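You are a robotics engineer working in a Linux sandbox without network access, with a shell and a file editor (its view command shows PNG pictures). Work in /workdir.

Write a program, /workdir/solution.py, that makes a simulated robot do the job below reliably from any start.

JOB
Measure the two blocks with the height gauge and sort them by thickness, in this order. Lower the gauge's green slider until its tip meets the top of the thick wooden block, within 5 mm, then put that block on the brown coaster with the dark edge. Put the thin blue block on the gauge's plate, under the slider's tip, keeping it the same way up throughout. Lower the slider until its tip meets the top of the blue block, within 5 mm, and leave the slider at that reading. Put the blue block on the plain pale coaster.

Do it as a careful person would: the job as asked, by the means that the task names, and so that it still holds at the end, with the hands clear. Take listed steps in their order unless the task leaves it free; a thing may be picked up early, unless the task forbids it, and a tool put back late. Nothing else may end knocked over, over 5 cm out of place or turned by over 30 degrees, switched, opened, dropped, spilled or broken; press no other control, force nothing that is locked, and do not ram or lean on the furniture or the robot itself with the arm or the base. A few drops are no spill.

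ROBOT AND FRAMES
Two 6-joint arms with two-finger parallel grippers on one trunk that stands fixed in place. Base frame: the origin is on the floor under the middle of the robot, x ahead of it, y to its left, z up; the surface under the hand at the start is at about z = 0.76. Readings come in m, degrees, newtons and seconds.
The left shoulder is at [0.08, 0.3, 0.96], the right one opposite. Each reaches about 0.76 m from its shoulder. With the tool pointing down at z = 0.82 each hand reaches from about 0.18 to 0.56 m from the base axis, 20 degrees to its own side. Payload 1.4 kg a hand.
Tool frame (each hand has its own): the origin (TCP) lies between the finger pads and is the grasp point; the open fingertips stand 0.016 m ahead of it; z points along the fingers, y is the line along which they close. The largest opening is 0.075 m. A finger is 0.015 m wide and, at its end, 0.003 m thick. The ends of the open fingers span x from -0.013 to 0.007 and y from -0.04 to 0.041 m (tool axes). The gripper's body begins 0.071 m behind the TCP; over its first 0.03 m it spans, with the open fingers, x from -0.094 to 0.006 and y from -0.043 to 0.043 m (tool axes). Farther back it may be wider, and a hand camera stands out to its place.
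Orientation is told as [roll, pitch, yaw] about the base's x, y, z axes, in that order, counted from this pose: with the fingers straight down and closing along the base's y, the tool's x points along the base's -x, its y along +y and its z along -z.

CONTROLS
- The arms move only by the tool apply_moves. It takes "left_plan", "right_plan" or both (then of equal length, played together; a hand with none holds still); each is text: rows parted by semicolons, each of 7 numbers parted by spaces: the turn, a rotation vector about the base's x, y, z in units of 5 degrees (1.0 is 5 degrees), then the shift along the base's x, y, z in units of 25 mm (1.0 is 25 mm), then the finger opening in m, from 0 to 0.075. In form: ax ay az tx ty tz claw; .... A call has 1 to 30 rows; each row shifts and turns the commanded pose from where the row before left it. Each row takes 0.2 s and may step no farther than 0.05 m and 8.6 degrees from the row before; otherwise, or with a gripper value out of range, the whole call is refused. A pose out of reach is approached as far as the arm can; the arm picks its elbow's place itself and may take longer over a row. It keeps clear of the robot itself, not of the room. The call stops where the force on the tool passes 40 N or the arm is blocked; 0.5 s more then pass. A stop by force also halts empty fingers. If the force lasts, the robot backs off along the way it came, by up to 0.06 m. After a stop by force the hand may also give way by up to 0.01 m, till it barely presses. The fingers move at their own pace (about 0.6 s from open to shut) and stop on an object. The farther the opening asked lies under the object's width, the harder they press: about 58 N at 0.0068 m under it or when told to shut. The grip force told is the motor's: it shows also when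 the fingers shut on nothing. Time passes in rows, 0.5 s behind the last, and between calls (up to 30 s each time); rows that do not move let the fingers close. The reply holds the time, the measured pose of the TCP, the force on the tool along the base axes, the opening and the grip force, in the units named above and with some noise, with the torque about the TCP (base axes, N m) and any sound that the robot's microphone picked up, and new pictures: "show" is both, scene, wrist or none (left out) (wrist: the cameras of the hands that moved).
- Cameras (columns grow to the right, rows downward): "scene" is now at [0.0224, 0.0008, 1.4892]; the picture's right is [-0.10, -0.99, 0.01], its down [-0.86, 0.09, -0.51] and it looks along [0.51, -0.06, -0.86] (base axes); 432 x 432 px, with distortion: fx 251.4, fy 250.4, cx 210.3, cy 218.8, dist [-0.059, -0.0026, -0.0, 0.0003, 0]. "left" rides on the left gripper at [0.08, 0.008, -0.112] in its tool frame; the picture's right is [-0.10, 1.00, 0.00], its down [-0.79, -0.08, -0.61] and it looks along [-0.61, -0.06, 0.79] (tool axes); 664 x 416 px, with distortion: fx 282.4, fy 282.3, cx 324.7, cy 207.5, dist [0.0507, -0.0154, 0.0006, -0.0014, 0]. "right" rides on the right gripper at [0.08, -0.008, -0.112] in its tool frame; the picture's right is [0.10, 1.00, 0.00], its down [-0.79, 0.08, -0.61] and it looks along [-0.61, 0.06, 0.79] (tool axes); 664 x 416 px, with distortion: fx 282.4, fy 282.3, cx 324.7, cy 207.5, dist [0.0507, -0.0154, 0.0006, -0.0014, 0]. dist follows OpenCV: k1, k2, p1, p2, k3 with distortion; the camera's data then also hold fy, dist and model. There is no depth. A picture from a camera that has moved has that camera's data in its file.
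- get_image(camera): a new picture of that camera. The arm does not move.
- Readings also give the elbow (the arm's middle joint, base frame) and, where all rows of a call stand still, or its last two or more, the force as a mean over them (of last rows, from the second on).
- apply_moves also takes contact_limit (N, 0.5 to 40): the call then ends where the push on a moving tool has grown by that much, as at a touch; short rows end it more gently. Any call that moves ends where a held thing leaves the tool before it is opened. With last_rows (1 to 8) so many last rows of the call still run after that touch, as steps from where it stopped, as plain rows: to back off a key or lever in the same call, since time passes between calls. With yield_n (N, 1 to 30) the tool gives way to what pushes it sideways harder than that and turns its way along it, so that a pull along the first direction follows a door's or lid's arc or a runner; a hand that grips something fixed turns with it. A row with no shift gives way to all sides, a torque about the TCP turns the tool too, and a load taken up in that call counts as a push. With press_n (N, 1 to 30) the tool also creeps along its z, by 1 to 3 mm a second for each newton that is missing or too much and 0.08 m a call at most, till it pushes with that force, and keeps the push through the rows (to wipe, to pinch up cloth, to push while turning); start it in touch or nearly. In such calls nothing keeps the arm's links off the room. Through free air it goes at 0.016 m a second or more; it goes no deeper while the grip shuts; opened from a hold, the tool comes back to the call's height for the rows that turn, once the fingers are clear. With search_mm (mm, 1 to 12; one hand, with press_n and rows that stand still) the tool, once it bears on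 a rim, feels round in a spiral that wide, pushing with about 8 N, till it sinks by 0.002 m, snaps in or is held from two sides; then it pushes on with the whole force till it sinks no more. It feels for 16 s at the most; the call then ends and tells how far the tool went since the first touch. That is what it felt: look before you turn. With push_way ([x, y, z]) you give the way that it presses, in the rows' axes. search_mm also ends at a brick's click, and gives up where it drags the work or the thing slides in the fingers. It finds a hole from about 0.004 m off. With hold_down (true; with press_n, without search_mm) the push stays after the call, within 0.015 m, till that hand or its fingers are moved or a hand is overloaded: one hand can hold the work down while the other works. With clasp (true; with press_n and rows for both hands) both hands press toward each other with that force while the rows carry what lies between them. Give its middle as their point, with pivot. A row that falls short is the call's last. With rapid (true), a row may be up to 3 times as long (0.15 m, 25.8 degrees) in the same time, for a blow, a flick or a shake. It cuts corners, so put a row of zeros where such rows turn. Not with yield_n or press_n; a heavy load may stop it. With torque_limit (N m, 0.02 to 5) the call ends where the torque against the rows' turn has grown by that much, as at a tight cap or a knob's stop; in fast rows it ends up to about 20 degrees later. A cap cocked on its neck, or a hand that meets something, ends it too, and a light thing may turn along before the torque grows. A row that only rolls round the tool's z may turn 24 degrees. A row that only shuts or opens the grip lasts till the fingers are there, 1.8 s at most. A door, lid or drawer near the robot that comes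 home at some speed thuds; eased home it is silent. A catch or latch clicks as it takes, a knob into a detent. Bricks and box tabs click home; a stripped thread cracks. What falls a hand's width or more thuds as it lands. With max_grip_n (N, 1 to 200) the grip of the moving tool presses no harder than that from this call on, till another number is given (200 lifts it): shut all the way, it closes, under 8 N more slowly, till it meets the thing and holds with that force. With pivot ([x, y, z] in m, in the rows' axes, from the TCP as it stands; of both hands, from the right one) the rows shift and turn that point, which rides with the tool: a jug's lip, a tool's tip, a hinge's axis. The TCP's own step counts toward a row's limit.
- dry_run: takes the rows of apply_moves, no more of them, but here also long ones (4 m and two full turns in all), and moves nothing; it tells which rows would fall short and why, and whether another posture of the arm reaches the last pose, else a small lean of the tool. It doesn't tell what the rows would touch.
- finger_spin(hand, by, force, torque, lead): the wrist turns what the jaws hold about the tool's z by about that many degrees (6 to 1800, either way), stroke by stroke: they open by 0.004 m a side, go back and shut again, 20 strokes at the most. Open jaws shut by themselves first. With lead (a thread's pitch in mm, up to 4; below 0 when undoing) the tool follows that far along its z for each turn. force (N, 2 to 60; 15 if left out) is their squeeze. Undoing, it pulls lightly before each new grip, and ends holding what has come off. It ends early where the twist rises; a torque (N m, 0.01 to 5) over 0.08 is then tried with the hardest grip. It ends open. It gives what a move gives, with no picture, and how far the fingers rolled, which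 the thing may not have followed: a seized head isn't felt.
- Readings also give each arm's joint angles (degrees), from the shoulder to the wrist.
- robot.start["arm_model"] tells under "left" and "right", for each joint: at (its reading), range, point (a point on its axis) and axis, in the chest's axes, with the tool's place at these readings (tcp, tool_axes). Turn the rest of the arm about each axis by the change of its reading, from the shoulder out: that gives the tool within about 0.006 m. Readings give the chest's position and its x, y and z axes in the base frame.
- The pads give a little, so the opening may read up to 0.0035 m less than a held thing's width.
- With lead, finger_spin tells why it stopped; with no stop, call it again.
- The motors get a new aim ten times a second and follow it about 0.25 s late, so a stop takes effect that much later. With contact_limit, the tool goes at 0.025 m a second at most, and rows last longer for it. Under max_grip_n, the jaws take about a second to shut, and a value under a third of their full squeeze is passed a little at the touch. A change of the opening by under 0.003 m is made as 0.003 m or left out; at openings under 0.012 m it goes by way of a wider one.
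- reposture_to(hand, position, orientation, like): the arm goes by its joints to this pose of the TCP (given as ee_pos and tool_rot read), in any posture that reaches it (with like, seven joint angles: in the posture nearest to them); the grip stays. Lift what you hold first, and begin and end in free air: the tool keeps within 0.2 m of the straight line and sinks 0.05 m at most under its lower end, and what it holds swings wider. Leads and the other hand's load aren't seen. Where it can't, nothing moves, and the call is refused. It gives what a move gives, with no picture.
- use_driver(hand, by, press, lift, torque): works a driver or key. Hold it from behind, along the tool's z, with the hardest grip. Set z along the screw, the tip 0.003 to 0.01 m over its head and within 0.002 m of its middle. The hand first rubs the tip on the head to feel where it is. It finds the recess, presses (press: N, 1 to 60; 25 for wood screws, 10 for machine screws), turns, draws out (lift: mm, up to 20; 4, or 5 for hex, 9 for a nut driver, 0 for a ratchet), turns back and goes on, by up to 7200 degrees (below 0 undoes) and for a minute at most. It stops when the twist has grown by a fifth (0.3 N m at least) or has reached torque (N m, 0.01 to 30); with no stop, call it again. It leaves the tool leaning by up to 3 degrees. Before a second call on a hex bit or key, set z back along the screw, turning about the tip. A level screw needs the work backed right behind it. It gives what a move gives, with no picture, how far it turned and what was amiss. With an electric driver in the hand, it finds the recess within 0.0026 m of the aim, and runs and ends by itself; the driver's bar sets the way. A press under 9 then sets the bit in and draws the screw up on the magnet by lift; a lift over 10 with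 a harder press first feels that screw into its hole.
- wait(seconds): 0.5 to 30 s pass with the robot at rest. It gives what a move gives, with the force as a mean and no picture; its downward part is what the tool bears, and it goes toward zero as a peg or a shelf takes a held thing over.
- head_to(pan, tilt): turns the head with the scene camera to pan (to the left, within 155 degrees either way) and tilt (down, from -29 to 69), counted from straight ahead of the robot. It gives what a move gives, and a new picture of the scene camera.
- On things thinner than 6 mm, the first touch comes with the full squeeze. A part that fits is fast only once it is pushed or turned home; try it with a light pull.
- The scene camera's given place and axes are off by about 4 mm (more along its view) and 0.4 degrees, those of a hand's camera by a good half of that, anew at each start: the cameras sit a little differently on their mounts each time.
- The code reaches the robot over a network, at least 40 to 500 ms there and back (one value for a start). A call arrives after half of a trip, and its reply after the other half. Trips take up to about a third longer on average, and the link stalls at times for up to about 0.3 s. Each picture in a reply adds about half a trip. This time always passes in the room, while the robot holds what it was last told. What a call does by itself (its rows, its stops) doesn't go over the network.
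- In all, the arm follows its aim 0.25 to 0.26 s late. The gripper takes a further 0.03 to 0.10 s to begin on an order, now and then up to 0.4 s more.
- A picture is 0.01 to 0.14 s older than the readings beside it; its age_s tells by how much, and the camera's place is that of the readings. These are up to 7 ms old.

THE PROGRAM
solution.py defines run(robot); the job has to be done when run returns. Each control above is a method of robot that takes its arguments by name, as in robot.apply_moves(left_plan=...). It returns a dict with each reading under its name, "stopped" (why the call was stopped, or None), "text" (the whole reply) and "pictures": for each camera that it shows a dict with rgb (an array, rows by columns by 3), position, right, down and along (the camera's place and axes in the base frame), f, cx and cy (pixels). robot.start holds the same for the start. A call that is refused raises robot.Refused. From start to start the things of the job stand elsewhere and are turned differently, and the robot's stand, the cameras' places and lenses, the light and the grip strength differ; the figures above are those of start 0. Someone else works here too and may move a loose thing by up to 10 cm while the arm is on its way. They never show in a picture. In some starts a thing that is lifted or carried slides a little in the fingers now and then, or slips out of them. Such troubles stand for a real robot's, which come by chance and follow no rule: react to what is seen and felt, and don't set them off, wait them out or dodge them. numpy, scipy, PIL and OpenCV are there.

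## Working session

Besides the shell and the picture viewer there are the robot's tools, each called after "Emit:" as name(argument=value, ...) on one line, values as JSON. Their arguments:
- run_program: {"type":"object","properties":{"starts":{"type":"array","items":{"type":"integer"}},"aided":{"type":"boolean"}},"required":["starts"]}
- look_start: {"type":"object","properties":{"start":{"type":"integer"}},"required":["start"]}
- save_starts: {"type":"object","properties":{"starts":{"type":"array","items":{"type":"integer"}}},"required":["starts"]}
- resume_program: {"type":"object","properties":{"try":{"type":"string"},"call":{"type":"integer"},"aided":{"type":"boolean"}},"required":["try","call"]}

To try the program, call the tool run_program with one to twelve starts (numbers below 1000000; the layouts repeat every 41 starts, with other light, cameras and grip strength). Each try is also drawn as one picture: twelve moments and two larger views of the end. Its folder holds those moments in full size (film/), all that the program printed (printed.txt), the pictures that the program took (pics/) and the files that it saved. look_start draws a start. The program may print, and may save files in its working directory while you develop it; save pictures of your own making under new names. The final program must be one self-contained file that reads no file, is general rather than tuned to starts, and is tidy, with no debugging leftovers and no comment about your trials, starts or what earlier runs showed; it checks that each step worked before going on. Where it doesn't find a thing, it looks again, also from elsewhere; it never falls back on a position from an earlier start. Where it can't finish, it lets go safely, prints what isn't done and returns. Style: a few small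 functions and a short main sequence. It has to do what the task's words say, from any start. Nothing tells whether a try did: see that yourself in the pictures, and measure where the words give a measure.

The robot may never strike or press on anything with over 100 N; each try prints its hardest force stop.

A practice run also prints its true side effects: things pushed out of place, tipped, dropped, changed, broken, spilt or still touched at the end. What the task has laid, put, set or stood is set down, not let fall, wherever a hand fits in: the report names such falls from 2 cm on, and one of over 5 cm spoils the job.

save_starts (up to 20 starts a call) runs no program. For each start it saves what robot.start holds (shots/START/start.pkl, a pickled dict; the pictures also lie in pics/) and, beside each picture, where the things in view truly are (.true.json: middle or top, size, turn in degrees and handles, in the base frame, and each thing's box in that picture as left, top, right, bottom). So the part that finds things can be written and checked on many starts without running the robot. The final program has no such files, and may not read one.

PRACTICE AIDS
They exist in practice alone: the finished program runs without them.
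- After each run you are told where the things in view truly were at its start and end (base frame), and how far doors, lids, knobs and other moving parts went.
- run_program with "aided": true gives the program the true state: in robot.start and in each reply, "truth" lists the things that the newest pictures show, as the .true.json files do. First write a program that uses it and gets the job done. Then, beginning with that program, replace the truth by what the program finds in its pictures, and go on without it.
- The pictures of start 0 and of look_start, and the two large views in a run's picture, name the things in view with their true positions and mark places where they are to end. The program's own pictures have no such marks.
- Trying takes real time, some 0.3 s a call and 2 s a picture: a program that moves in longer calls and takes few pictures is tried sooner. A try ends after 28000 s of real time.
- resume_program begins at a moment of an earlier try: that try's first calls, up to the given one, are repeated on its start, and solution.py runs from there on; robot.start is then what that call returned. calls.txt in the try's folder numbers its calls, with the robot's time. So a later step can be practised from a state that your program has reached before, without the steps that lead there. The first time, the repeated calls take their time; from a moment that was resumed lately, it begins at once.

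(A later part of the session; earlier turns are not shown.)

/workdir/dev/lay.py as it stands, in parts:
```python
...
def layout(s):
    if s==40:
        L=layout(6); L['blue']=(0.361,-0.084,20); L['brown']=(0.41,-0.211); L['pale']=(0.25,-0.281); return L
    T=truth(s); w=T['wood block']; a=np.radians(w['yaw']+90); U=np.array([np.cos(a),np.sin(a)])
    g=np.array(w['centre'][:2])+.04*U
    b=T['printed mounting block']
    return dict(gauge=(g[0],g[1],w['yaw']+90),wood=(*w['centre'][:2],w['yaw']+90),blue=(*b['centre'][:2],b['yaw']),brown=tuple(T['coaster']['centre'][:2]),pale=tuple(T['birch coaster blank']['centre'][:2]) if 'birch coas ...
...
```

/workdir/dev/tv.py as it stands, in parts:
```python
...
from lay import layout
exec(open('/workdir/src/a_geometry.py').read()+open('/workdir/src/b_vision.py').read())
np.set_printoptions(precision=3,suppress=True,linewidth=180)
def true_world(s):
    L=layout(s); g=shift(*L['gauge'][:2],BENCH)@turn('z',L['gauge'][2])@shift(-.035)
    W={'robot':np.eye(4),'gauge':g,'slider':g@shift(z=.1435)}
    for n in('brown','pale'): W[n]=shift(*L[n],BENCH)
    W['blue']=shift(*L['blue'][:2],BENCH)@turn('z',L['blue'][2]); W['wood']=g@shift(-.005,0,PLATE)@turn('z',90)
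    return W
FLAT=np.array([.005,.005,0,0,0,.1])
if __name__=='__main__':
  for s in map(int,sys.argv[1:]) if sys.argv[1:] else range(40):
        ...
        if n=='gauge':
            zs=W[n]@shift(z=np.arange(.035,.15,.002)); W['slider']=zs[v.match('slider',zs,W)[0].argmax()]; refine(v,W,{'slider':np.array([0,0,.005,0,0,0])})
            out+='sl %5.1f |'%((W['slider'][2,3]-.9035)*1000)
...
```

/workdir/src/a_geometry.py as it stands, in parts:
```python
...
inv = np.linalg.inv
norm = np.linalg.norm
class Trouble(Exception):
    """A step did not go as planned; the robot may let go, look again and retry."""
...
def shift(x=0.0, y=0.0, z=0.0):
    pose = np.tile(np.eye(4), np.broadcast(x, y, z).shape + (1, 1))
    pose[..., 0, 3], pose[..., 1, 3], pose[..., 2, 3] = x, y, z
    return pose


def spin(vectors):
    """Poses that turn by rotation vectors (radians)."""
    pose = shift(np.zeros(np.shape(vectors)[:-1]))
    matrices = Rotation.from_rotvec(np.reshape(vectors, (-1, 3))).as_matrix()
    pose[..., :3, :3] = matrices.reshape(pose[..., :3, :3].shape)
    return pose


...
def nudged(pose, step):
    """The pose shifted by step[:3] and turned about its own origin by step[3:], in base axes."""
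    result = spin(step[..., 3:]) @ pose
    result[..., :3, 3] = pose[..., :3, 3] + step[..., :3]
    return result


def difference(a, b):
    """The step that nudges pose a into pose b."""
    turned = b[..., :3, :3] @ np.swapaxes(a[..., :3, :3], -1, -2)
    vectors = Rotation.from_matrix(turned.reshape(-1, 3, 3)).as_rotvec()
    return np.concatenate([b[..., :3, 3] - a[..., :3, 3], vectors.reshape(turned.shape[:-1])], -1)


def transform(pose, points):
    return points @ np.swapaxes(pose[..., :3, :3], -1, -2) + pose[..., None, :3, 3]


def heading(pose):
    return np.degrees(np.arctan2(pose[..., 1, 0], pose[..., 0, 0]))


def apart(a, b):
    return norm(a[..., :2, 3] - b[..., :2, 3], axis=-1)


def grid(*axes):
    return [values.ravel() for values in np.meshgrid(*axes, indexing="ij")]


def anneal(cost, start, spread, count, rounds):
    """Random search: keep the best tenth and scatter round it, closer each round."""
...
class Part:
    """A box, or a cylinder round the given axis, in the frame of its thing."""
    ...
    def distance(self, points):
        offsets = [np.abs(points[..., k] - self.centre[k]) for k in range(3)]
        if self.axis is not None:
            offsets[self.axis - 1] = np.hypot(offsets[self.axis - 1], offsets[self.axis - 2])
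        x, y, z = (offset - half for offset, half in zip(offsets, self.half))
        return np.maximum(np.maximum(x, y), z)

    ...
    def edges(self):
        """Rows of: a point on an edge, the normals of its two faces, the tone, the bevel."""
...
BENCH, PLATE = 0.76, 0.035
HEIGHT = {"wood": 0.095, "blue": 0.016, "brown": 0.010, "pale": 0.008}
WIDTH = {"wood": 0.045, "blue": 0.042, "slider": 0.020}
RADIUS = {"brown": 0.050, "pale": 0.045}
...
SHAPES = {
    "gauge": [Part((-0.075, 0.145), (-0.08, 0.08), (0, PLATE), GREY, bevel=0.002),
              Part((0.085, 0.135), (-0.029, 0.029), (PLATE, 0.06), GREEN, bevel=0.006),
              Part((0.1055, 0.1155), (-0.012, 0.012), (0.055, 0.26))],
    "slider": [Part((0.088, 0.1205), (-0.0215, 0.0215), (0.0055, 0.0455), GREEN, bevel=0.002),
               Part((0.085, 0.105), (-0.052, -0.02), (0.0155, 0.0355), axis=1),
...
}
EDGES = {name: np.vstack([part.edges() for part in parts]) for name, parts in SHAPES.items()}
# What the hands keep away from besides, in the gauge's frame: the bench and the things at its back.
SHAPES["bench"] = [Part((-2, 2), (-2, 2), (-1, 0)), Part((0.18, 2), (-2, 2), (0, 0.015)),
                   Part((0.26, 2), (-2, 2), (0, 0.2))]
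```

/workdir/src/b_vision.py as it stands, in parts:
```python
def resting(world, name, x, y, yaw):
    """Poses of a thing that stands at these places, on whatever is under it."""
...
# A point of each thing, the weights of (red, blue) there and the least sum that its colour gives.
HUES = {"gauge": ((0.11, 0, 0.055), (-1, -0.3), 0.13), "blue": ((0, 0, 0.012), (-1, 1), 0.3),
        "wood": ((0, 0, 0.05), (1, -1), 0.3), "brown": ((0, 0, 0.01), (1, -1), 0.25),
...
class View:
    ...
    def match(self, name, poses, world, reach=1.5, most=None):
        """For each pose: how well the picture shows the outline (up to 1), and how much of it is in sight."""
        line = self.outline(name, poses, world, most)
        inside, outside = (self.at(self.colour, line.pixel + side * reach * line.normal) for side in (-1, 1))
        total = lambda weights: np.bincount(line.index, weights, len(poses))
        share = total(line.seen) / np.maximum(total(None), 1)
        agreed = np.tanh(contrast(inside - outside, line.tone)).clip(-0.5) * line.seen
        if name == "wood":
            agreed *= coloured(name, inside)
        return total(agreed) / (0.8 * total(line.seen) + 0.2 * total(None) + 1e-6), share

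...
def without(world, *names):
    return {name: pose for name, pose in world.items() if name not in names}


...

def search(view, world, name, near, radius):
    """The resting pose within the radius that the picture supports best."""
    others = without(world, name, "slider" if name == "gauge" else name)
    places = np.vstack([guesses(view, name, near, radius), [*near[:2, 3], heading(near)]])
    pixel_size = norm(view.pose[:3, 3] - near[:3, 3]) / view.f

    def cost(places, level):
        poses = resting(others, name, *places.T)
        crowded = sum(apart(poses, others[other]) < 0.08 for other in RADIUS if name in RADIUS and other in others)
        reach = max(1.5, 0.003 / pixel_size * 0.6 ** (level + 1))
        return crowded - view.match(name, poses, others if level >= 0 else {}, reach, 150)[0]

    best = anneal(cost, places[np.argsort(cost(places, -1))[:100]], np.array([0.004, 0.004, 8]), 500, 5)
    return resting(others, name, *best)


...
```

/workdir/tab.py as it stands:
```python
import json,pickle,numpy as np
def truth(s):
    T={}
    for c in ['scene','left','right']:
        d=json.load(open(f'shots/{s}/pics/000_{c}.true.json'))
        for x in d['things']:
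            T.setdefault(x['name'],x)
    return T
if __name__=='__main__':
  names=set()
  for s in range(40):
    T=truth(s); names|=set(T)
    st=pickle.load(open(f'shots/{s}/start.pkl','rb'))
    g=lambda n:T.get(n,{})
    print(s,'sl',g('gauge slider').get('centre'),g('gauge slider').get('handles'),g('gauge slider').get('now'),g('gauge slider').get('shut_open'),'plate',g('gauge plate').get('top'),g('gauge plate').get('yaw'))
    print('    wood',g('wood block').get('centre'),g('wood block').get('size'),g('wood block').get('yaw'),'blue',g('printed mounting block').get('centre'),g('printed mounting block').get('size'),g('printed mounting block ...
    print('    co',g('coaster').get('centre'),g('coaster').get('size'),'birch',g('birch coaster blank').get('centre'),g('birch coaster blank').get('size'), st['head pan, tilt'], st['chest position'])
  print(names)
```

```bash
cd /workdir; python - <<'E'
s=open('src/b_vision.py').read()
s=s.replace('"blue": ((0, 0, 0.012), (-1, 1), 0.3)','"blue": ((0, 0, 0.012), (-1, 1), 0.12)')
s=s.replace('''        if name == "wood":
            agreed''','''        if name in ("wood", "pale"):
            agreed''')
s=s.replace('''        crowded = sum(apart(poses, others[other]) < 0.08 for other in RADIUS if name in RADIUS and other in others)
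        reach = max(1.5, 0.003 / pixel_size * 0.6 ** (level + 1))
        return crowded - view.match''','''        reach = max(1.5, 0.003 / pixel_size * 0.6 ** (level + 1))
        return impossible(others, name, poses) - view.match''')
s=s.replace('''def search(view''','''def impossible(world, name, poses):
    """Whether a thing would be inside another one, or among those at the back of the bench."""
    taken = [part.distance((inv(world[other]) @ poses @ shift(z=0.004))[:, :3, 3]) < -0.002
             for other in world for part in SHAPES[other]]
    if name in RADIUS:
        taken += [apart(poses, world[other]) < 0.08 for other in RADIUS if other in world]
    return np.any(taken, 0)


def search(view''')
open('src/b_vision.py','w').write(s)
s=open('src/a_geometry.py').read()
s=s.replace('''EDGES = {name: np.vstack([part.edges() for part in parts]) for name, parts in SHAPES.items()}
# What the hands keep away from besides, in the gauge's frame: the bench and the things at its back.
SHAPES["bench"] = [Part((-2, 2), (-2, 2), (-1, 0)), Part((0.18, 2), (-2, 2), (0, 0.015)),
                   Part((0.26, 2), (-2, 2), (0, 0.2))]
''','''EDGES = {name: np.vstack([part.edges() for part in parts]) for name, parts in SHAPES.items()}
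# In the gauge's frame: the bench, and room for the low and the tall things at its back.
SHAPES["bench"] = [Part((-2, 2), (-2, 2), (-1, 0)), Part((0.19, 2), (-2, 2), (-1, 0.005)),
                   Part((0.26, 2), (-2, 2), (-1, 0.2))]
''')
open('src/a_geometry.py','w').write(s)
s=open('dev/tv.py').read()
s=s.replace("zs=W[n]@","W['bench']=W['gauge']; zs=W[n]@").replace("'gauge':g,","'gauge':g,'bench':g,")
open('dev/tv.py','w').write(s)
E
python dev/tv.py 14 39 35 6; python - <<'E'
import sys; sys.path.insert(0,'/workdir/dev')
from lay import *
import collections
D=collections.defaultdict(list)
for s in range(40):
    L=layout(s); g=np.array(L['gauge'][:2]); a=np.radians(L['gauge'][2]); M=np.array([[np.cos(a),np.sin(a)],[-np.sin(a),np.cos(a)]])
    for c in ['scene','left','right']:
        for x in json.load(open(f'shots/{s}/pics/000_{c}.true.json'))['things']:
            if 'size' in x and 'foot_top_z' in x: D[x['name']].append([*(M@(np.array(x['centre'][:2])-g)+[.035,0]),x['foot_top_z'][1]-.76,*x['size'][:2]])
for k,v in D.items():
    v=np.array(v); print('%-28s n=%3d u %.3f..%.3f v %.3f..%.3f top %.3f size %.3f %.3f'%(k,len(v),v[:,0].min(),v[:,0].max(),v[:,1].min(),v[:,1].max(),v[:,2].max(),*v[0,3:]))
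E
```

```text
14 sl  -1.9 | ga 0.60/0.79   -4   -3    1 | br 0.66/1.00   -8   -2   -0 | pa 0.92/1.00   -4   -4   -0 | bl 0.65/1.00   -5   -3    3 | wo 0.83/1.00   -7   -4    2 | 4.3s
39 sl  -3.9 | ga 0.71/0.81   10    6    0 | br 0.66/1.00    7    3   -0 | pa 0.75/1.00   11    1    0 | bl 0.84/1.00    8    1   -2 | wo 0.78/0.97    6    2    2 | 4.4s
35 sl  -1.8 | ga 0.64/0.83    2    7    0 | br 0.63/1.00   -1    6   -0 | pa 0.90/1.00    5    3   -0 | bl 0.64/1.00    2    5   -6 | wo 0.78/1.00   -1    5    1 | 3.1s
 6 sl  -3.3 | ga 0.68/0.80    8   -3   -0 | br 0.62/1.00    4   -3    0 | pa 0.70/1.00    8   -3   -0 | bl 0.82/1.00    9   -4    2 | wo 0.74/0.97    6   -5    2 | 3.0s
wood block                   n=120 u -0.005..-0.005 v -0.000..0.000 top 0.130 size 0.100 0.045
coaster                      n=120 u 0.008..0.124 v -0.315..-0.144 top 0.010 size 0.100 0.098
printed mounting block       n=120 u -0.073..0.003 v -0.273..-0.124 top 0.016 size 0.042 0.042
birch coaster blank          n=120 u -0.057..0.107 v -0.422..-0.233 top 0.008 size 0.090 0.088
dubbing pick                 n=120 u 0.199..0.199 v -0.481..-0.480 top 0.009 size 0.121 0.008
whip finisher                n=114 u 0.207..0.208 v -0.333..-0.332 top 0.009 size 0.126 0.022
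fly reel                     n= 63 u 0.233..0.233 v -0.711..-0.580 top 0.046 size 0.090 0.096
resin head fly               n=195 u 0.278..0.307 v -0.383..-0.381 top 0.018 size 0.063 0.017
cork pad                     n=108 u 0.294..0.296 v -0.380..-0.379 top 0.012 size 0.110 0.070
bead head hook               n=183 u 0.187..0.187 v -0.185..-0.065 top 0.007 size 0.051 0.006
ultraviolet torch            n= 99 u 0.300..0.300 v -0.231..-0.230 top 0.026 size 0.025 0.120
hook hone                    n= 12 u 0.425..0.425 v -0.349..-0.349 top 0.016 size 0.020 0.140
wax applicator               n= 18 u -0.006..-0.005 v -0.740..-0.740 top 0.040 size 0.042 0.041
line wax tin                 n= 27 u 0.105..0.105 v -0.750..-0.750 top 0.020 size 0.074 0.074
height gauge                 n= 12 u 0.035..0.035 v 0.000..0.000 top 0.260 size 0.160 0.220
bobbin holder                n= 12 u 0.211..0.220 v 0.111..0.241 top 0.024 size 0.116 0.044
```

```bash
cd /workdir; cat > src/c_plan.py <<'E'


# ---------------------------------------------------------------- planning

SIDES = {"left": 1, "right": -1}
DOWN = np.diag([-1.0, 1, -1, 1])
SYMMETRY = {"wood": 180, "blue": 90, "gauge": 360, "brown": 1, "pale": 1}
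OPENING = {"wood": 0.075, "blue": 0.068, "slider": 0.045}
STAND_OFF, HOVER, BLOCKED = 0.065, 0.014, 100
# Along a finger: z, its least x and its thickness.
FINGER = np.array([(-0.068, -0.09, 0.026), (-0.05, -0.09, 0.024), (-0.036, -0.054, 0.018), (-0.022, -0.039, 0.013),
                   (-0.008, -0.025, 0.009), (0.005, -0.013, 0.005), (0.016, -0.003, 0.003)])


def pointing(azimuth, tilt):
    """The fingers lean from straight down toward the azimuth and close along a level line."""
    return turn("z", azimuth) @ turn("y", -np.asarray(tilt, float)) @ DOWN


def finger_points(opening, side):
    stations = [(z, np.interp(z, FINGER[:, 0], FINGER[:, 1]), np.interp(z, FINGER[:, 0], FINGER[:, 2]))
                for z in (0.016, 0.01, 0.004, -0.003, -0.01, -0.018, -0.027, -0.036, -0.043, -0.05, -0.062)]
    return np.array([(x, side * (opening / 2 + y), z) for z, least, thickness in stations
                     for x in np.linspace(least, 0.008, 2 + int((0.008 - least) / 0.016)) for y in (0, thickness)])


def hand_balls(opening):
    """Rows (x, y, z, radius) that cover the gripper and its camera; a margin grows toward the wrist."""
    balls = [(*point, 0) for side in (-1, 1) for point in finger_points(opening, side)]
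    balls += [(x, y, -0.077, 0.007) for x in np.linspace(-0.087, 0, 7) for y in np.linspace(-0.038, 0.038, 7)]
    balls += [(-0.045, 0, z, 0.03) for z in (-0.11, -0.135, -0.16)] + [(-0.083, 0, -0.095, 0.014)]
    balls += [(x, 0, -0.12, 0.011) for x in (0, 0.017, 0.034, 0.051)] + [(0.073, y, -0.122, 0.015) for y in (-0.008, 0.008)]
    balls = np.array(balls)
    balls[:, 3] += 0.03 * np.maximum(norm(balls[:, :3], axis=1) - 0.04, 0)
    return balls


def base_of(side):
    return shift(0.06, 0.3 * SIDES[side])


def posture(side, tools):
    """For tool poses: the degrees that each joint has left to its limit, and points along the arm."""
    wrist = (tools @ shift(-0.0445, 0, -0.1655))[:, :3, 3]
    shoulder = base_of(side)[:3, 3] + [0, 0, 0.96]
    outward = (wrist - shoulder) * [1, 1, 0]
    outward /= norm(outward, axis=1, keepdims=True)
    across, up = np.cross([0, 0, 1], outward), np.array([0, 0, 1.0])
    dot = lambda a, b: (a * b).sum(-1)
    direction = lambda angle: outward * np.sin(angle)[:, None] + up * np.cos(angle)[:, None]
    x, y, z = (tools[:, :3, k] for k in range(3))
    last = np.arctan2(-dot(z, outward), -z[:, 2]) + np.pi
    span = wrist - 0.0743 * direction(last) - shoulder - 0.02 * outward
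    length = norm(span, axis=1)
    bend = np.arccos(np.clip((length ** 2 - 0.264 ** 2 - 0.252 ** 2) / (2 * 0.264 * 0.252), -1, 1))
    upper = np.arctan2(dot(span, outward), span[:, 2]) - np.arctan2(0.252 * np.sin(bend), 0.264 + 0.252 * np.cos(bend))
    pivot = direction(last - np.pi / 2)
    slack = np.degrees([np.radians(140) - np.abs(np.arctan2(outward[:, 1], outward[:, 0])), upper + np.radians(85),
                        bend - np.radians(25) - 5 * np.maximum(length - 0.516, 0), np.radians(158) - bend,
                        np.radians(85) - np.abs(last - upper - bend + np.radians(-13.8)),
                        np.radians(75) - np.abs(np.arcsin(dot(z, across).clip(-1, 1))),
                        np.radians(112) - np.abs(np.arctan2(dot(y, pivot), -dot(x, pivot)))])
    elbow = shoulder + 0.02 * outward + 0.264 * direction(upper)
    knuckle = wrist - 0.0743 * direction(last)
    return slack, np.stack([wrist + 0.05 * pivot, wrist, knuckle, (knuckle + elbow) / 2, elbow], 1)


def crowding(points, radii, world, room):
    """A cost for each set of balls that grows as they come near anything; BLOCKED or more at a touch."""
    cost = np.zeros(len(points))
    for name, pose in world.items():
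        local = transform(np.float32(inv(pose)), np.float32(points))
        for part in SHAPES[name]:
            gap = (part.distance(local) - radii).min(1)
            cost += np.exp(-gap.clip(0) / room) + BLOCKED * (gap < 0) * (1 - 50 * gap)
    return cost


def strain(side, tools, opening, world, load=np.zeros((0, 3)), room=0.005):
    """The cost of each tool pose: near a joint's limit, or near things with the hand, the arm or the load."""
    flat = tools.reshape(-1, 4, 4)
    slack, links = posture(side, flat)
    cost = (np.exp(-slack.clip(0) / 12) + BLOCKED * (slack < 0) * (1 - slack / 10)).sum(0)
    balls = np.vstack([hand_balls(opening), np.c_[load, np.zeros(len(load))]])
    reached = np.flatnonzero(cost < BLOCKED)
    for rows in np.split(reached, range(200, len(reached), 200)):
        points = np.concatenate([transform(flat[rows], balls[:, :3]), links[rows, :4]], 1)
        cost[rows] += crowding(points, np.float32(np.r_[balls[:, 3], [0.042] * 4]), world, room)
    return cost.reshape(tools.shape[:-2])


def access(side, tools, opening, world):
    """The cost of coming to each tool pose along the fingers."""
    cost = strain(side, tools, opening, world)
    for back in STAND_OFF * np.array([0.2, 0.45, 0.7, 1]):
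        free = cost < BLOCKED
        cost[free] = np.maximum(cost[free], strain(side, tools[free] @ shift(z=-back), opening, world))
    return cost


def grips(name):
    """Tool poses in a block's frame for a grip from its -x end, and the cost of each for being off its middle."""
    if name == "wood":
        tilt, ahead = grid([-15, 0, 15, 30, 45, 60, 70], [-0.032, -0.023, 0, 0.025])
        return shift(ahead, 0, HEIGHT[name] - 0.022) @ pointing(0, tilt), 0.3 * (ahead / 0.03) ** 2
    tilt, ahead = grid([-15, 0, 15, 30, 40, 48, 56, 63], [-0.013, -0.007, 0, 0.008])
    tips = transform(pointing(0, tilt), np.array([(x, 0, 0.016) for x in (-0.003, 0.008)]))
    return (shift(ahead - tips[:, :, 0].mean(1), 0, 0.004 - tips[:, :, 2].min(1)) @ pointing(0, tilt),
            0.3 * (ahead / 0.013) ** 2)


def knob_grips():
    """Tool poses in the slider's frame whose fingers close across the knob."""
    about, lean, roll, out = grid(range(-15, 91, 15), range(-15, 76, 15), [0, 180], [0.038, 0.045])
    return shift(0.095, -out, 0.0255) @ turn("y", -about) @ pointing(90, lean) @ turn("z", roll)


def way_out(world, name, poses):
    """Shifts that free a block: out from under the tip where that is close over it, then up."""
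    tips = (inv(poses) @ world["slider"])[..., :3, 3] - [0, 0, 0.03]
    covered = np.any(SHAPES[name][0].distance(tips * [1, 1, 0] + [0, 0, 0.008]) < 0.02) and np.min(tips[..., 2]) < HEIGHT[name]
    out = covered * max(0.055 + np.mean((inv(world["gauge"]) @ poses)[..., 0, 3]), 0) * -world["gauge"][:3, 0]
    return [shift(*out)] * bool(covered) + [shift(*out) @ shift(z=HOVER)]


def block_points(name):
    return EDGES[name][::2, :3]


def handling(side, world, name, poses, tools):
    """The cost of taking a block from, or setting it at, each of the poses with each of the grips."""
    others, way = without(world, name), way_out(world, name, poses)
    cost = access(side, poses[:, None] @ tools, OPENING[name], others)
    for step in way:
        free = cost < BLOCKED
        cost[free] += 0.5 * strain(side, (step @ poses[:, None] @ tools)[free], WIDTH[name], others)
    return cost + crowding(transform(way[-1] @ poses, block_points(name)), 0, others, 0.005)[:, None]


def swing(side, a, b):
    """The turn of the hand against its arm between two sets of poses, in degrees."""
    against = lambda poses: heading(poses) - np.degrees(np.arctan2(*(poses - base_of(side))[:, 1::-1, 3].T))
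    return np.abs((against(b) - against(a)[:, None] + 180) % 360 - 180)


def turned(pose, step=15):
    return pose @ turn("z", np.arange(0, 360, step))


def lay_bys(world, name):
    """Free places on the plate and on the bench where a block can stand for a new grip."""
    places = transform(world["gauge"], np.array([(-0.048, 0, 0), (-0.04, -0.052, 0), (-0.04, -0.15, 0), (0.07, -0.16, 0),
                                                 (-0.04, -0.25, 0), (0.07, -0.27, 0), (0, -0.36, 0)]))
    poses = resting(world, name, places[:, 0], places[:, 1], np.full(len(places), heading(world["gauge"])))
    lying = [other for other in (*RADIUS, *WIDTH) if other not in (name, "slider")]
    return [pose for pose in poses if all(apart(pose, world[other]) > 0.085 for other in lying)]


def plan_carry(world, name, goal):
    """The arm and the grip for moving a block, and its pose at a lay-by if it needs a new grip on the way."""
    tools, looseness = grips(name)

    def costs(poses):
        return poses, {side: handling(side, world, name, poses, tools) for side in SIDES}

    def hop(start, end):
        swings = [swing(side, start[0], end[0])[..., None] for side in SIDES]
        return np.array([start[1][side][:, None] + end[1][side] + looseness + (turn / 150) ** 2 + BLOCKED * (turn > 135)
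                         for side, turn in zip(SIDES, swings)])

    here, there = costs(turned(world[name], SYMMETRY[name])), costs(turned(goal))
    plans = [(hop(here, there), None)]
    if plans[0][0].min() > 3.5:
        for pose in lay_bys(world, name):
            between = costs(turned(pose))
            onward = hop(between, there).min((0, 2, 3)).reshape(-1, SYMMETRY[name] // 15).min(0)
            plans.append((hop(here, between) + np.resize(onward, 24)[:, None] - 1, between[0]))
    cost, stops = min(plans, key=lambda plan: plan[0].min())
    if cost.min() >= BLOCKED:
        raise Trouble(f"no way found to move the {name} block")
    side, end, stop, grip = np.unravel_index(cost.argmin(), cost.shape)
    return list(SIDES)[side], inv(world[name]) @ here[0][end] @ tools[grip], None if stops is None else stops[stop], cost.min()


def plan_slide(world, travel):
    """The arm and the grip for moving the slider up by the travel."""
    tools = knob_grips()
    stages = [dict(world, slider=shift(z=travel * share) @ world["slider"]) for share in (0, 0.5, 1)]
    cost = np.array([sum(access(side, stage["slider"] @ tools, OPENING["slider"], stage) for stage in stages)
                     for side in SIDES])
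    if cost.min() >= BLOCKED:
        raise Trouble("no way found to the slider's knob")
    side, grip = np.unravel_index(cost.argmin(), cost.shape)
    return list(SIDES)[side], tools[grip], cost.min() / 3


def sweep(side, start, end, shares):
    """Poses between two tool poses, going round the arm's base."""
    ends = inv(base_of(side)) @ np.array([start, end])
    angles = np.degrees(np.arctan2(ends[:, 1, 3], ends[:, 0, 3]))
    first, last = turn("z", -angles) @ ends
    between = nudged(first, shares[:, None] * difference(first, last))
    return base_of(side) @ turn("z", angles[0] + shares * (angles[1] - angles[0])) @ between


def plan_route(side, start, end, opening, world, load=np.zeros((0, 3))):
    """Poses from start to end, bent away from whatever is near; a load is kept low."""
    def paths(bends, count):
        shares = np.linspace(0, 1, count)
        waves = np.sin(np.pi * np.outer(shares, [1, 2, 3]))
        return shift(*np.moveaxis(waves @ bends.reshape(-1, 3, 3), -1, 0)) @ sweep(side, start, end, shares)

    def cost(bends, _):
        poses = paths(bends, 22)
        rise = (poses[..., 2, 3] - max(start[2, 3], end[2, 3])).clip(0).max(1)
        return (strain(side, poses, opening, world, load, 0.012).mean(1)
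                + 2 * norm(bends * np.repeat([1, 2, 3], 3), axis=1) + 20 * rise * (len(load) > 0))

    size = min(0.06, 0.3 * norm(difference(start, end)[:3]))
    for spread in (size, 2 * size):
        bends = anneal(cost, np.zeros(9), spread * np.repeat([1, 0.4, 0.2], 3), 30, 5)
        poses = paths(bends, 60)[0]
        if strain(side, poses[4:-4], opening, world, load).max() < BLOCKED:
            return poses
    raise Trouble("no free route found")


def parking(side):
    return shift(0.2, 0.5 * SIDES[side], 1.02) @ pointing(55 * SIDES[side], 30)
E
cat > dev/tp.py <<'E'
import sys,time,pickle; sys.path.insert(0,'/workdir/dev')
from tv import *
exec(open('/workdir/src/c_plan.py').read())
def desc(W,tool):
    l=inv(W['gauge'])@tool; z=l[:3,2]; return 'tilt%3.0f az%4.0f'%(np.degrees(np.arccos(-z[2])),np.degrees(np.arctan2(-l[0,1],l[1,1])))
def put(W,name,goal):
    out=''
    for k in range(3):
        side,grip,stop,c=plan_carry(W,name,goal)
        poses=turned(goal) if stop is None else stop[None]
        sw=swing(side,(W[name]@grip@turn('z',180))[None]*0+W[name]@turn('z',np.degrees(np.arctan2(-grip[0,1],grip[1,1]))),poses)[0]
        g0=turn('z',-np.degrees(np.arctan2(-grip[0,1],grip[1,1])))@grip
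        cc=handling(side,W,name,poses,g0[None])[:,0]+(sw/150)**2+BLOCKED*(sw>135); end=poses[cc.argmin()]
        l=(inv(W['gauge'])@end)[:2,3]
        out+=' %s %s>%4.0f o%3.0f c%.1f%s'%(side[0],desc(W,W[name]@grip),heading(inv(W['gauge'])@end),g0[0,3]*1000,c,'' if stop is None else ' via(%.2f %.2f)'%tuple(l))
        if ROUTES:
            o=without(W,name); a=way_out(W,name,W[name])[-1]@W[name]@grip; b=way_out(W,name,end)[-1]@end@g0
            plan_route(side,parking(side),W[name]@grip@shift(z=-STAND_OFF),OPENING[name],W)
            p=plan_route(side,a,b,WIDTH[name],o,transform(inv(g0),block_points(name)))
            out+=' rise%2.0f'%((p[:,2,3].max()-max(a[2,3],b[2,3]))*1000)
        W[name]=end
        if ROUTES: plan_route(side,end@g0@shift(z=-STAND_OFF),parking(side),OPENING[name],W)
        if stop is None: return out
    return out+' LOOP'
def slide(W,name):
    tr=W[name][2,3]+HEIGHT[name]-W['slider'][2,3]; side,g,c=plan_slide(W,tr)
    if ROUTES: plan_route(side,parking(side),W['slider']@g@shift(z=-STAND_OFF),.045,W)
    W['slider']=shift(z=tr)@W['slider']
    if ROUTES: plan_route(side,W['slider']@g@shift(z=-STAND_OFF),parking(side),.045,W)
    return ' %s z%s c%.1f'%(side[0],g[:3,2].round(1),c)
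ROUTES='r' in sys.argv
if __name__=='__main__':
  for s in [int(a) for a in sys.argv[1:] if a.isdigit()]:
    W=true_world(s); t=time.time(); o='%2d'%s
    try:
        o+=slide(W,'wood'); o+=' |W'+put(W,'wood',W['brown']@shift(z=.01)@turn('z',heading(W['gauge']))); o+=' |B'+put(W,'blue',W['gauge']@shift(-.002,0,PLATE)); o+=' |'+slide(W,'blue'); o+=' |P'+put(W,'blue',W['pale']@shift(z=.008)@turn('z',heading(W['gauge'])))
    except Trouble as e: o+=' TROUBLE '+str(e)
    print(o,'%.0fs'%(time.time()-t),flush=True)
E
cat > t7.py <<'E'
import sys; sys.path.insert(0,'/workdir/dev')
from tp import *
L=pickle.load(open('runs/004_start6/log.pkl','rb'))
for t,r in L[::6]:
    for h in SIDES:
        if h+'_ee_pos' not in r: continue
        T=shift(*r[h+'_ee_pos'])@spin(Rotation.from_euler('xyz',r[h+'_tool_rot'],degrees=True).as_rotvec())@DOWN
        sl,li=posture(h,T[None]); j=r[h+'_joint angles']
        print(h,j,'|',np.array([140-sl[0],sl[1]-85,158-sl[3]+13.8,85-sl[4],75-sl[5],112-sl[6]]).ravel().round(1),li[0,4]-r[h+'_elbow'])
print(len(hand_balls(.05)))
E
python t7.py
```

```text
left [-0.3, 26.5, 0.0, 92.5, 61.3, 90.4, -0.3] | [ 0.2 26.6 92.4 61.2  0.4  0.3] [ 0. -0. -0.]
right [0.2, 26.8, 0.0, 93.2, 59.7, 90.4, -0.2] | [ 0.3 27.  93.1 59.7  0.4  0.2] [ 0.001 -0.    -0.001]
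left [-0.3, 26.5, 0.0, 92.5, 61.3, 90.4, -0.3] | [ 0.3 26.6 92.4 61.2  0.4  0.3] [ 0. -0. -0.]
right [30.8, 18.4, 0.0, 125.3, -22.7, 77.4, -7.3] | [ 30.8  18.5 125.1  22.6  12.5   7.3] [0.    0.    0.001]
left [35.2, -20.0, 0.0, 113.3, 27.2, 94.1, 2.5] | [ 35.1 -19.8 113.2  27.    4.1   2.5] [ 0.001 -0.001  0.   ]
right [-0.2, -2.3, 0.0, 104.5, 48.4, 89.7, -0.7] | [  0.2  -2.1 104.3  48.4   0.3   0.7] [ 0.001 -0.    -0.   ]
left [33.5, 17.5, 0.0, 57.1, 87.3, 98.6, 36.4] | [33.4 17.6 56.8 87.3  8.6 36.3] [ 0.001 -0.    -0.   ]
right [23.7, -2.0, 0.0, 72.6, 54.7, 59.5, -20.0] | [23.8 -1.8 72.3 54.7 30.5 19.9] [0.001 0.001 0.   ]
263
```

```bash
cd /workdir; export OMP_NUM_THREADS=1 OPENBLAS_NUM_THREADS=1; (python dev/tp.py $(seq 0 20) > /tmp/a.txt 2>&1 &  python dev/tp.py $(seq 21 40) > /tmp/b.txt 2>&1; wait); cat /tmp/a.txt /tmp/b.txt
```

```text
 0 r z[ 0.5  0.7 -0.5] c0.3 |W r tilt 45 az  90>  90 o-32 c0.9 |B l tilt 56 az  -8>   0 o-19 c1.7 | l z[ 0.7  0.  -0.7] c0.5 |P l tilt 56 az  -0> -90 o-25 c2.7 1s
 1 r z[ 0.5  0.7 -0.5] c0.3 |W r tilt 60 az  90>  75 o-23 c0.8 |B l tilt 56 az -20>   0 o-19 c1.5 | l z[ 0.9  0.  -0.5] c0.6 |P l tilt 48 az   0> -30 o-10 c1.5 1s
 2 r z[ 0.5  0.7 -0.5] c0.3 |W r tilt 60 az  90>  90 o-23 c0.8 |B l tilt 56 az  -4>   0 o-19 c1.4 | l z[ 0.9  0.  -0.5] c0.6 |P l tilt 56 az  -0> -15 o-12 c1.5 1s
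 3 r z[ 0.5  0.7 -0.5] c0.3 |W r tilt 60 az  90>  90 o-23 c0.7 |B l tilt 56 az  -7>   0 o-19 c1.4 | l z[ 0.9  0.  -0.5] c1.0 |P l tilt 48 az   0> -30 o-10 c1.5 1s
 4 r z[ 0.5  0.7 -0.5] c0.3 |W r tilt 45 az  90>  90 o-32 c0.9 |B l tilt 56 az -46>   0 o-19 c1.5 | l z[ 0.7  0.  -0.7] c0.5 |P l tilt 56 az  -0> -45 o-12 c1.6 1s
 5 r z[ 0.5  0.7 -0.5] c0.3 |W r tilt 45 az  90>  75 o-32 c0.9 |B l tilt 56 az  30>  30 o-19 c1.6 | l z[ 0.9  0.  -0.5] c0.5 |P r tilt 40 az  30> -30 o -8 c1.9 1s
 6 r z[ 0.5  0.7 -0.5] c0.3 |W r tilt 45 az  90>  90 o-32 c0.9 |B r tilt 56 az  79>  60 o-19 c1.6 | l z[ 0.9  0.  -0.5] c0.5 |P l tilt 56 az -30> -30 o-12 c1.8 1s
 7 r z[ 0.5  0.7 -0.5] c0.3 |W r tilt 45 az  90>  90 o-32 c0.9 |B l tilt 56 az  -9>   0 o-19 c1.5 | l z[ 0.9  0.  -0.5] c0.5 |P l tilt 56 az  -0> -75 o-12 c1.8 1s
 8 l z[ 0.5  0.3 -0.8] c0.3 |W l tilt 15 az -90>-105 o 25 c1.5 |B l tilt 15 az -91> -90 o 15 c2.0 | l z[ 0.5  0.  -0.9] c0.5 |P l tilt 30 az  -0> -45 o -6 c1.6 1s
 9 r z[ 0.4  0.9 -0.4] c0.4 |W r tilt 70 az  90>  90 o-23 c0.7 |B l tilt 56 az -18>   0 o-19 c1.5 TROUBLE no way found to the slider's knob 0s
10 r z[ 0.5  0.7 -0.5] c0.3 |W r tilt 60 az  90>  90 o-23 c0.9 |B l tilt 56 az -55>   0 o-19 c1.7 | r z[-0.2  0.7 -0.7] c1.1 |P l tilt 56 az  -0> -15 o-12 c1.5 1s
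11 r z[ 0.5  0.7 -0.5] c0.3 |W r tilt 60 az  90>  75 o-23 c0.8 |B l tilt 56 az  34>  30 o-19 c1.4 | r z[ 0.5  0.7 -0.5] c0.5 |P l tilt 56 az  30> -15 o-12 c1.6 1s
12 r z[ 0.5  0.7 -0.5] c0.3 |W r tilt 60 az  90>  90 o-23 c0.8 |B l tilt 56 az -41>   0 o-19 c1.4 | l z[ 0.9  0.  -0.5] c0.5 |P l tilt 56 az  -0> -30 o-12 c1.5 1s
13 r z[ 0.5  0.7 -0.5] c0.3 |W r tilt 60 az  90>  90 o-23 c0.9 |B l tilt 56 az  -7>   0 o-19 c1.7 | l z[ 0.9  0.  -0.5] c0.5 |P l tilt 48 az   0> -30 o-10 c1.5 1s
14 l z[ 0.7  0.  -0.7] c0.3 |W r tilt 70 az  90>  45 o-32 c1.8 |B l tilt 56 az  12>   0 o-19 c1.5 | l z[ 0.7  0.  -0.7] c0.3 |P l tilt 56 az  -0> -45 o-12 c1.7 1s
15 r z[ 0.5  0.7 -0.5] c0.3 |W r tilt 45 az  90>  90 o-32 c1.0 |B l tilt 56 az  42>  30 o-19 c1.6 | r z[ 0.4  0.7 -0.6] c0.5 |P l tilt 40 az  30>   0 o -8 c1.6 1s
16 r z[ 0.5  0.7 -0.5] c0.3 |W r tilt 60 az  90>  90 o-23 c0.9 |B l tilt 56 az  22>  30 o-19 c1.4 | l z[ 0.9  0.  -0.5] c0.5 |P l tilt 48 az  30> -45 o-10 c1.6 1s
17 r z[ 0.4  0.9 -0.4] c0.4 |W r tilt 70 az  90>  75 o-23 c0.8 |B l tilt 56 az   7>  30 o-19 c1.5 | r z[ 0.5  0.7 -0.5] c0.9 |P l tilt 56 az  30> -15 o-12 c1.7 1s
18 r z[ 0.4  0.9 -0.4] c0.4 |W r tilt 70 az  90>  75 o-23 c0.9 |B l tilt 56 az -10>  15 o-25 c1.8 | r z[ 0.3  0.9 -0.4] c0.6 |P l tilt 56 az  15>   0 o-12 c1.6 1s
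19 r z[ 0.5  0.7 -0.5] c0.3 |W r tilt 60 az  90>  75 o-23 c0.7 |B l tilt 56 az   3>   0 o-19 c1.4 | l z[ 0.9  0.  -0.5] c0.6 |P l tilt 56 az  -0> -30 o-12 c1.5 1s
20 l z[ 0.7  0.  -0.7] c0.2 |W r tilt 70 az  90>  45 o-32 c1.3 |B r tilt 56 az  40>  45 o-25 c1.9 | l z[ 0.7  0.  -0.7] c0.3 |P l tilt 56 az -45> -45 o-12 c2.0 1s
21 r z[ 0.5  0.7 -0.5] c0.3 |W r tilt 60 az  90>  90 o-23 c0.9 |B l tilt 56 az   5>   0 o-19 c1.4 | r z[ 0.4  0.7 -0.6] c0.5 |P l tilt 48 az   0> -30 o-10 c1.5 1s
22 r z[ 0.5  0.7 -0.5] c0.3 |W r tilt 45 az  90>  90 o-32 c1.0 |B l tilt 56 az  -5>   0 o-19 c1.4 | r z[ 0.1  0.9 -0.5] c0.4 |P l tilt 40 az  -0> -30 o -8 c1.5 1s
23 r z[ 0.5  0.7 -0.5] c0.3 |W r tilt 45 az  90>  90 o-32 c1.0 |B l tilt 56 az -31>   0 o-19 c1.4 | l z[ 0.9  0.  -0.5] c0.5 |P l tilt 56 az  -0> -60 o-12 c1.6 1s
24 r z[ 0.5  0.7 -0.5] c0.3 |W r tilt 45 az  90>  90 o-32 c0.9 |B l tilt 56 az -13>   0 o-19 c1.5 | l z[ 0.9  0.  -0.5] c0.5 |P l tilt 40 az  -0> -30 o -8 c1.5 1s
25 r z[ 0.5  0.7 -0.5] c0.3 |W r tilt 45 az  90>  90 o-32 c0.9 |B l tilt 56 az   3>   0 o-19 c1.4 | l z[ 0.9  0.  -0.5] c0.5 |P l tilt 56 az  -0> -45 o-12 c1.5 1s
26 r z[ 0.5  0.7 -0.5] c0.3 |W r tilt 45 az  90>  75 o-32 c0.9 |B l tilt 56 az -20>   0 o-19 c1.4 | r z[ 0.4  0.7 -0.6] c0.5 |P l tilt 48 az   0> -30 o-10 c1.5 1s
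27 r z[ 0.5  0.7 -0.5] c0.3 |W r tilt 60 az  90>  90 o-23 c0.9 |B l tilt 56 az -25>   0 o-19 c1.4 | r z[ 0.4  0.7 -0.6] c0.5 |P l tilt 48 az   0> -30 o-10 c1.5 1s
28 r z[ 0.5  0.7 -0.5] c0.3 |W r tilt 60 az  90>  90 o-23 c0.8 |B l tilt 56 az  28>  30 o-19 c1.4 | l z[ 0.9  0.  -0.5] c0.7 |P l tilt 56 az  30>   0 o-12 c1.6 1s
29 r z[ 0.5  0.7 -0.5] c0.3 |W r tilt 60 az  90>  90 o-23 c0.8 |B l tilt 56 az  -3>   0 o-19 c1.4 | l z[ 0.9  0.  -0.5] c0.7 |P l tilt 48 az   0> -30 o-10 c1.5 1s
30 r z[ 0.5  0.7 -0.5] c0.3 |W r tilt 60 az  90>  90 o-23 c0.9 |B l tilt 56 az  13>  30 o-19 c1.4 | r z[ 0.4  0.7 -0.6] c0.5 |P l tilt 40 az  30> -30 o -8 c1.6 1s
31 r z[ 0.5  0.7 -0.5] c0.3 |W r tilt 45 az  90> 105 o-32 c1.1 |B l tilt 56 az  26>  30 o-19 c1.7 | r z[ 0.1  0.9 -0.5] c0.4 |P l tilt 40 az  30> -45 o -8 c2.0 1s
32 r z[ 0.5  0.7 -0.5] c0.3 |W r tilt 45 az  90>  75 o-32 c0.9 |B l tilt 56 az -15>   0 o-19 c1.4 | r z[ 0.4  0.7 -0.6] c0.5 |P l tilt 56 az  -0> -30 o-12 c1.5 1s
33 r z[ 0.5  0.7 -0.5] c0.3 |W r tilt 60 az  90>  90 o-23 c0.8 |B l tilt 56 az   7>   0 o-19 c1.4 | r z[ 0.4  0.5 -0.8] c1.1 |P l tilt 56 az  -0> -30 o-12 c1.6 1s
34 r z[ 0.4  0.9 -0.4] c0.4 |W r tilt 70 az  90>  75 o-23 c0.8 |B l tilt 56 az  41>  30 o-19 c1.7 | r z[ 0.6  0.7 -0.4] c1.0 |P l tilt 56 az  30> -15 o-12 c1.7 1s
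35 l z[ 0.7  0.  -0.7] c0.3 |W r tilt 70 az  90>  45 o-32 c1.8 |B l tilt 56 az -22>   0 o-19 c1.4 | l z[ 0.7  0.  -0.7] c0.3 |P l tilt 48 az  -0> -30 o-10 c1.6 via(-0.04 -0.25) r tilt 48 az  60>  30 o-10 c1.2 2s
36 r z[ 0.5  0.7 -0.5] c0.3 |W r tilt 45 az  90>  90 o-32 c1.0 |B r tilt 56 az  55>  60 o-19 c1.6 | r z[ 0.4  0.7 -0.6] c0.5 |P l tilt 56 az -30> -75 o-12 c1.9 1s
37 r z[ 0.5  0.7 -0.5] c0.3 |W r tilt 60 az  90>  90 o-23 c0.9 |B l tilt 56 az -40>   0 o-19 c1.5 | l z[ 0.7  0.  -0.7] c0.5 |P l tilt 56 az  -0> -15 o-12 c1.6 1s
38 r z[ 0.5  0.7 -0.5] c0.3 |W r tilt 45 az  90>  90 o-32 c0.9 |B l tilt 56 az   8>   0 o-19 c1.6 | l z[ 0.7  0.  -0.7] c0.4 |P l tilt 56 az  -0> -15 o-12 c1.7 1s
39 r z[ 0.5  0.7 -0.5] c0.3 |W r tilt 45 az  90>  90 o-32 c0.9 |B l tilt 48 az -58>   0 o-17 c2.1 | l z[ 0.7 -0.3 -0.7] c0.9 |P l tilt 56 az  -0> -15 o-12 c1.6 1s
40 r z[ 0.5  0.7 -0.5] c0.3 |W r tilt 45 az  90>  90 o-32 c1.0 |B l tilt 56 az -25>   0 o-19 c1.4 | l z[ 0.9  0.  -0.5] c0.5 |P l tilt 56 az  -0> -45 o-12 c1.5 1s
```

```bash
cd /workdir; python - <<'E'
s=open('src/c_plan.py').read()
a=s.index('def knob_grips'); b=s.index('def way_out')
s=s[:a]+'''def slider_grips():
    """Tool poses in the slider's frame across its knob and, at a cost, across its steel arm."""
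    about, lean, roll, out = grid(range(-30, 91, 15), range(-15, 76, 15), [0, 180], [0.038, 0.045])
    knob = shift(0.095, -out, 0.0255) @ turn("y", -about) @ pointing(90, lean) @ turn("z", roll)
    tilt, roll, along = grid(range(0, 76, 15), [0, 180], [0.03, 0.05])
    steel = shift(along, 0, 0.025) @ pointing(0, tilt) @ turn("z", roll)
    return np.concatenate([knob, steel]), np.repeat([0, 4], [len(knob), len(steel)])


'''+s[b:]
s=s.replace('tools = knob_grips()','tools, penalty = slider_grips()').replace('''                     for side in SIDES])
    if cost.min() >= BLOCKED:
        raise Trouble("no way found to the slider's knob")''','''                     for side in SIDES]) + penalty
    if cost.min() >= BLOCKED:
        raise Trouble("no way found to the slider")''')
open('src/c_plan.py','w').write(s)
s=open('dev/tp.py').read()
s=s.replace("    try:\n","""    if 'm' in sys.argv:
        r2=np.random.default_rng(s+int(time.time()))
        while True:
            n=r2.choice(['wood','blue','brown','pale']); d=r2.normal(size=2); d*=r2.uniform(.03,.1)/norm(d); p=resting(without(W,n),n,*(W[n][:2,3]+d),heading(W[n])+r2.uniform(-30,30)); l=(inv(W['gauge'])@p)[:3,3]
            r={'wood':.056,'blue':.03,'brown':.05,'pale':.045}
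            if l[0]<-.11+r[n]*.5 or l[0]>.18-r[n]: continue
            if any(apart(p,W[k])<r[k]+r[n] for k in r if k!=n): continue
            dp=SHAPES['gauge'][0].distance(l*[1,1,0]+[0,0,.017]); dp=max(abs(l[0]-.035)-.11,abs(l[1])-.08)
            if (dp>-.02 or l[0]>.04) if n=='wood' else dp<r[n]: continue
            W[n]=p; o+=' moved %s to %.3f %.3f'%(n,*l[:2]); break
    try:
        if apart(W['wood'],W['gauge'])>.015: o+=' |back'+put(W,'wood',W['gauge']@shift(-.002,0,PLATE))
""")
open('dev/tp.py','w').write(s)
E
export OMP_NUM_THREADS=1 OPENBLAS_NUM_THREADS=1; (python dev/tp.py r $(seq 0 20) > /tmp/a.txt 2>&1 &  python dev/tp.py r $(seq 21 40) > /tmp/b.txt 2>&1; wait); cat /tmp/a.txt /tmp/b.txt | grep -E "TROUBLE|LOOP|via|rise[1-9]|^ 9|Error"; (python dev/tp.py m r $(seq 0 40) > /tmp/a.txt 2>&1 &  python dev/tp.py m r $(seq 40 -1 0) > /tmp/b.txt 2>&1; wait); echo; cat /tmp/a.txt /tmp/b.txt | grep -E "TROUBLE|LOOP|via|rise[2-9]|Error"
```

```text
 8 l z[ 0.5  0.3 -0.8] c0.3 |W l tilt 15 az -90>-105 o 25 c1.5 rise 4 |B l tilt 15 az -91> -90 o 15 c2.0 rise 1 | l z[ 0.5  0.  -0.9] c0.5 |P l tilt 30 az  -0> -45 o -6 c1.6 rise26 6s
 9 r z[ 0.4  0.9 -0.4] c0.4 |W r tilt 70 az  90>  90 o-23 c0.7 rise 1 |B l tilt 56 az -18>   0 o-19 c1.5 rise 0 | l z[ 1.   0.  -0.3] c1.7 |P l tilt 56 az  -0> -30 o-12 c1.6 rise 0 6s
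31 r z[ 0.5  0.7 -0.5] c0.3 |W r tilt 45 az  90> 105 o-32 c1.1 rise 1 |B l tilt 56 az  26>  30 o-19 c1.7 rise 2 | r z[ 0.1  0.9 -0.5] c0.4 |P l tilt 40 az  30> -45 o -8 c2.0 rise18 5s
35 l z[ 0.7  0.  -0.7] c0.3 |W r tilt 70 az  90>  45 o-32 c1.8 rise 3 |B l tilt 56 az -22>   0 o-19 c1.4 rise 0 | l z[ 0.7  0.  -0.7] c0.3 |P l tilt 48 az  -0> -30 o-10 c1.6 via(-0.04 -0.25) rise-0 r tilt 48 az  60>  30 o-10 c1.2 rise 0 8s

 0 moved pale to -0.053 -0.403 r z[ 0.5  0.7 -0.5] c0.3 |W r tilt 45 az  90>  90 o-32 c0.9 rise 1 |B l tilt 56 az  -8>   0 o-19 c1.7 rise 7 | l z[ 0.7  0.  -0.7] c0.5 TROUBLE no way found to move the blue block 6s
10 moved wood to 0.027 0.001 TROUBLE no way found to move the wood block 1s
23 moved wood to -0.039 0.046 TROUBLE no way found to move the wood block 1s
33 moved pale to -0.032 -0.370 r z[ 0.5  0.7 -0.5] c0.3 |W r tilt 60 az  90>  90 o-23 c0.8 rise24 |B l tilt 56 az   7>   0 o-19 c1.6 rise 0 | r z[ 0.4  0.5 -0.8] c1.1 |P l tilt 48 az   0> -35 o-10 c1.5 rise 1 6s
35 moved brown to 0.083 -0.157 l z[ 0.7  0.  -0.7] c0.3 |W r tilt 70 az  90>  47 o-32 c1.8 rise12 |B l tilt 56 az -22>   0 o-19 c1.4 rise 0 | l z[ 0.7  0.  -0.7] c0.4 |P l tilt 40 az  -0> -45 o -8 c1.6 via(-0.04 -0.25) rise 0 r tilt 40 az  45>  15 o -8 c1.2 rise 2 8s
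38 moved wood to 0.031 0.015 TROUBLE no way found to move the wood block 1s
37 moved wood to 0.026 -0.010 TROUBLE no way found to move the wood block 1s
36 moved wood to 0.026 -0.010 TROUBLE no way found to move the wood block 1s
35 moved wood to 0.010 -0.028 |back l tilt 60 az -65> -60 o-32 c1.5 rise 2 l z[ 0.7  0.  -0.7] c0.3 |W l tilt 60 az -60> -45 o-23 c1.0 rise 0 |B l tilt 56 az -22>   0 o-19 c1.4 rise 0 | l z[ 0.7  0.  -0.7] c0.3 |P l tilt 40 az  -0> -45 o -8 c1.6 via(-0.04 -0.25) rise 0 r tilt 40 az  45>  15 o -8 c1.2 rise 2 8s
31 moved brown to 0.042 -0.247 r z[ 0.5  0.7 -0.5] c0.3 |W r tilt 45 az  90> 107 o-32 c1.0 rise 0 |B l tilt 56 az  26>  30 o-25 c1.6 rise 1 | r z[ 0.   0.9 -0.5] c0.5 TROUBLE no free route found 6s
14 moved pale to 0.017 -0.443 l z[ 0.7  0.  -0.7] c0.3 |W r tilt 70 az  90>  45 o-32 c1.8 rise 0 |B l tilt 56 az  12>   0 o-19 c1.5 rise 0 | l z[ 0.7  0.  -0.7] c0.3 |P l tilt 40 az  -0> -45 o -8 c1.6 via(-0.04 -0.25) rise 1 r tilt 40 az  45>  18 o -8 c1.2 rise 7 8s
13 moved wood to -0.040 0.037 TROUBLE no way found to move the wood block 1s
12 moved wood to -0.040 0.037 TROUBLE no way found to move the wood block 0s
 9 moved wood to 0.037 0.038 TROUBLE no way found to move the wood block 0s
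 8 moved brown to 0.060 -0.133 l z[ 0.5  0.3 -0.8] c0.3 |W l tilt 15 az -90> -92 o 25 c2.1 rise 6 |B l tilt 30 az  -1> -60 o -6 c3.2 via(0.00 -0.36) rise 4 l tilt 56 az -60> -30 o-19 c1.9 rise 1 | l z[ 0.5 -0.3 -0.8] c1.3 |P l tilt 30 az -30> -60 o -6 c1.7 rise 0 9s
 7 moved pale to -0.008 -0.458 r z[ 0.5  0.7 -0.5] c0.3 |W r tilt 45 az  90>  90 o-32 c0.9 rise 2 |B l tilt 56 az  -9>   0 o-19 c1.5 rise 0 | l z[ 0.9  0.  -0.5] c0.5 |P l tilt 40 az  -0> -15 o -8 c2.1 via(-0.04 -0.25) rise 2 r tilt 15 az  75>  41 o  7 c1.7 rise 0 9s
 6 moved brown to 0.049 -0.174 r z[ 0.5  0.7 -0.5] c0.3 |W r tilt 45 az  90>  80 o-32 c0.9 rise 0 |B l tilt 40 az -11>   0 o -8 c2.5 via(-0.05 0.00) rise 0 l tilt 63 az   0>   0 o-13 c1.3 rise 1 | r z[-0.2  0.7 -0.7] c1.0 |P l tilt 56 az  -0> -30 o-12 c1.6 rise12 8s
 0 moved wood to 0.008 0.053 |back l tilt 30 az  64> -30 o 25 c1.7 via(-0.04 -0.25) rise 0 l tilt 45 az -30>  60 o-23 c0.8 rise 0 r z[ 0.5  0.7 -0.5] c0.3 |W l tilt 45 az  60>  15 o-23 c0.7 rise10 |B l tilt 56 az  -8>   0 o-19 c1.7 rise 5 | l z[ 0.7  0.  -0.7] c0.5 |P l tilt 56 az  -0> -90 o-25 c2.7 rise 1 9s
```

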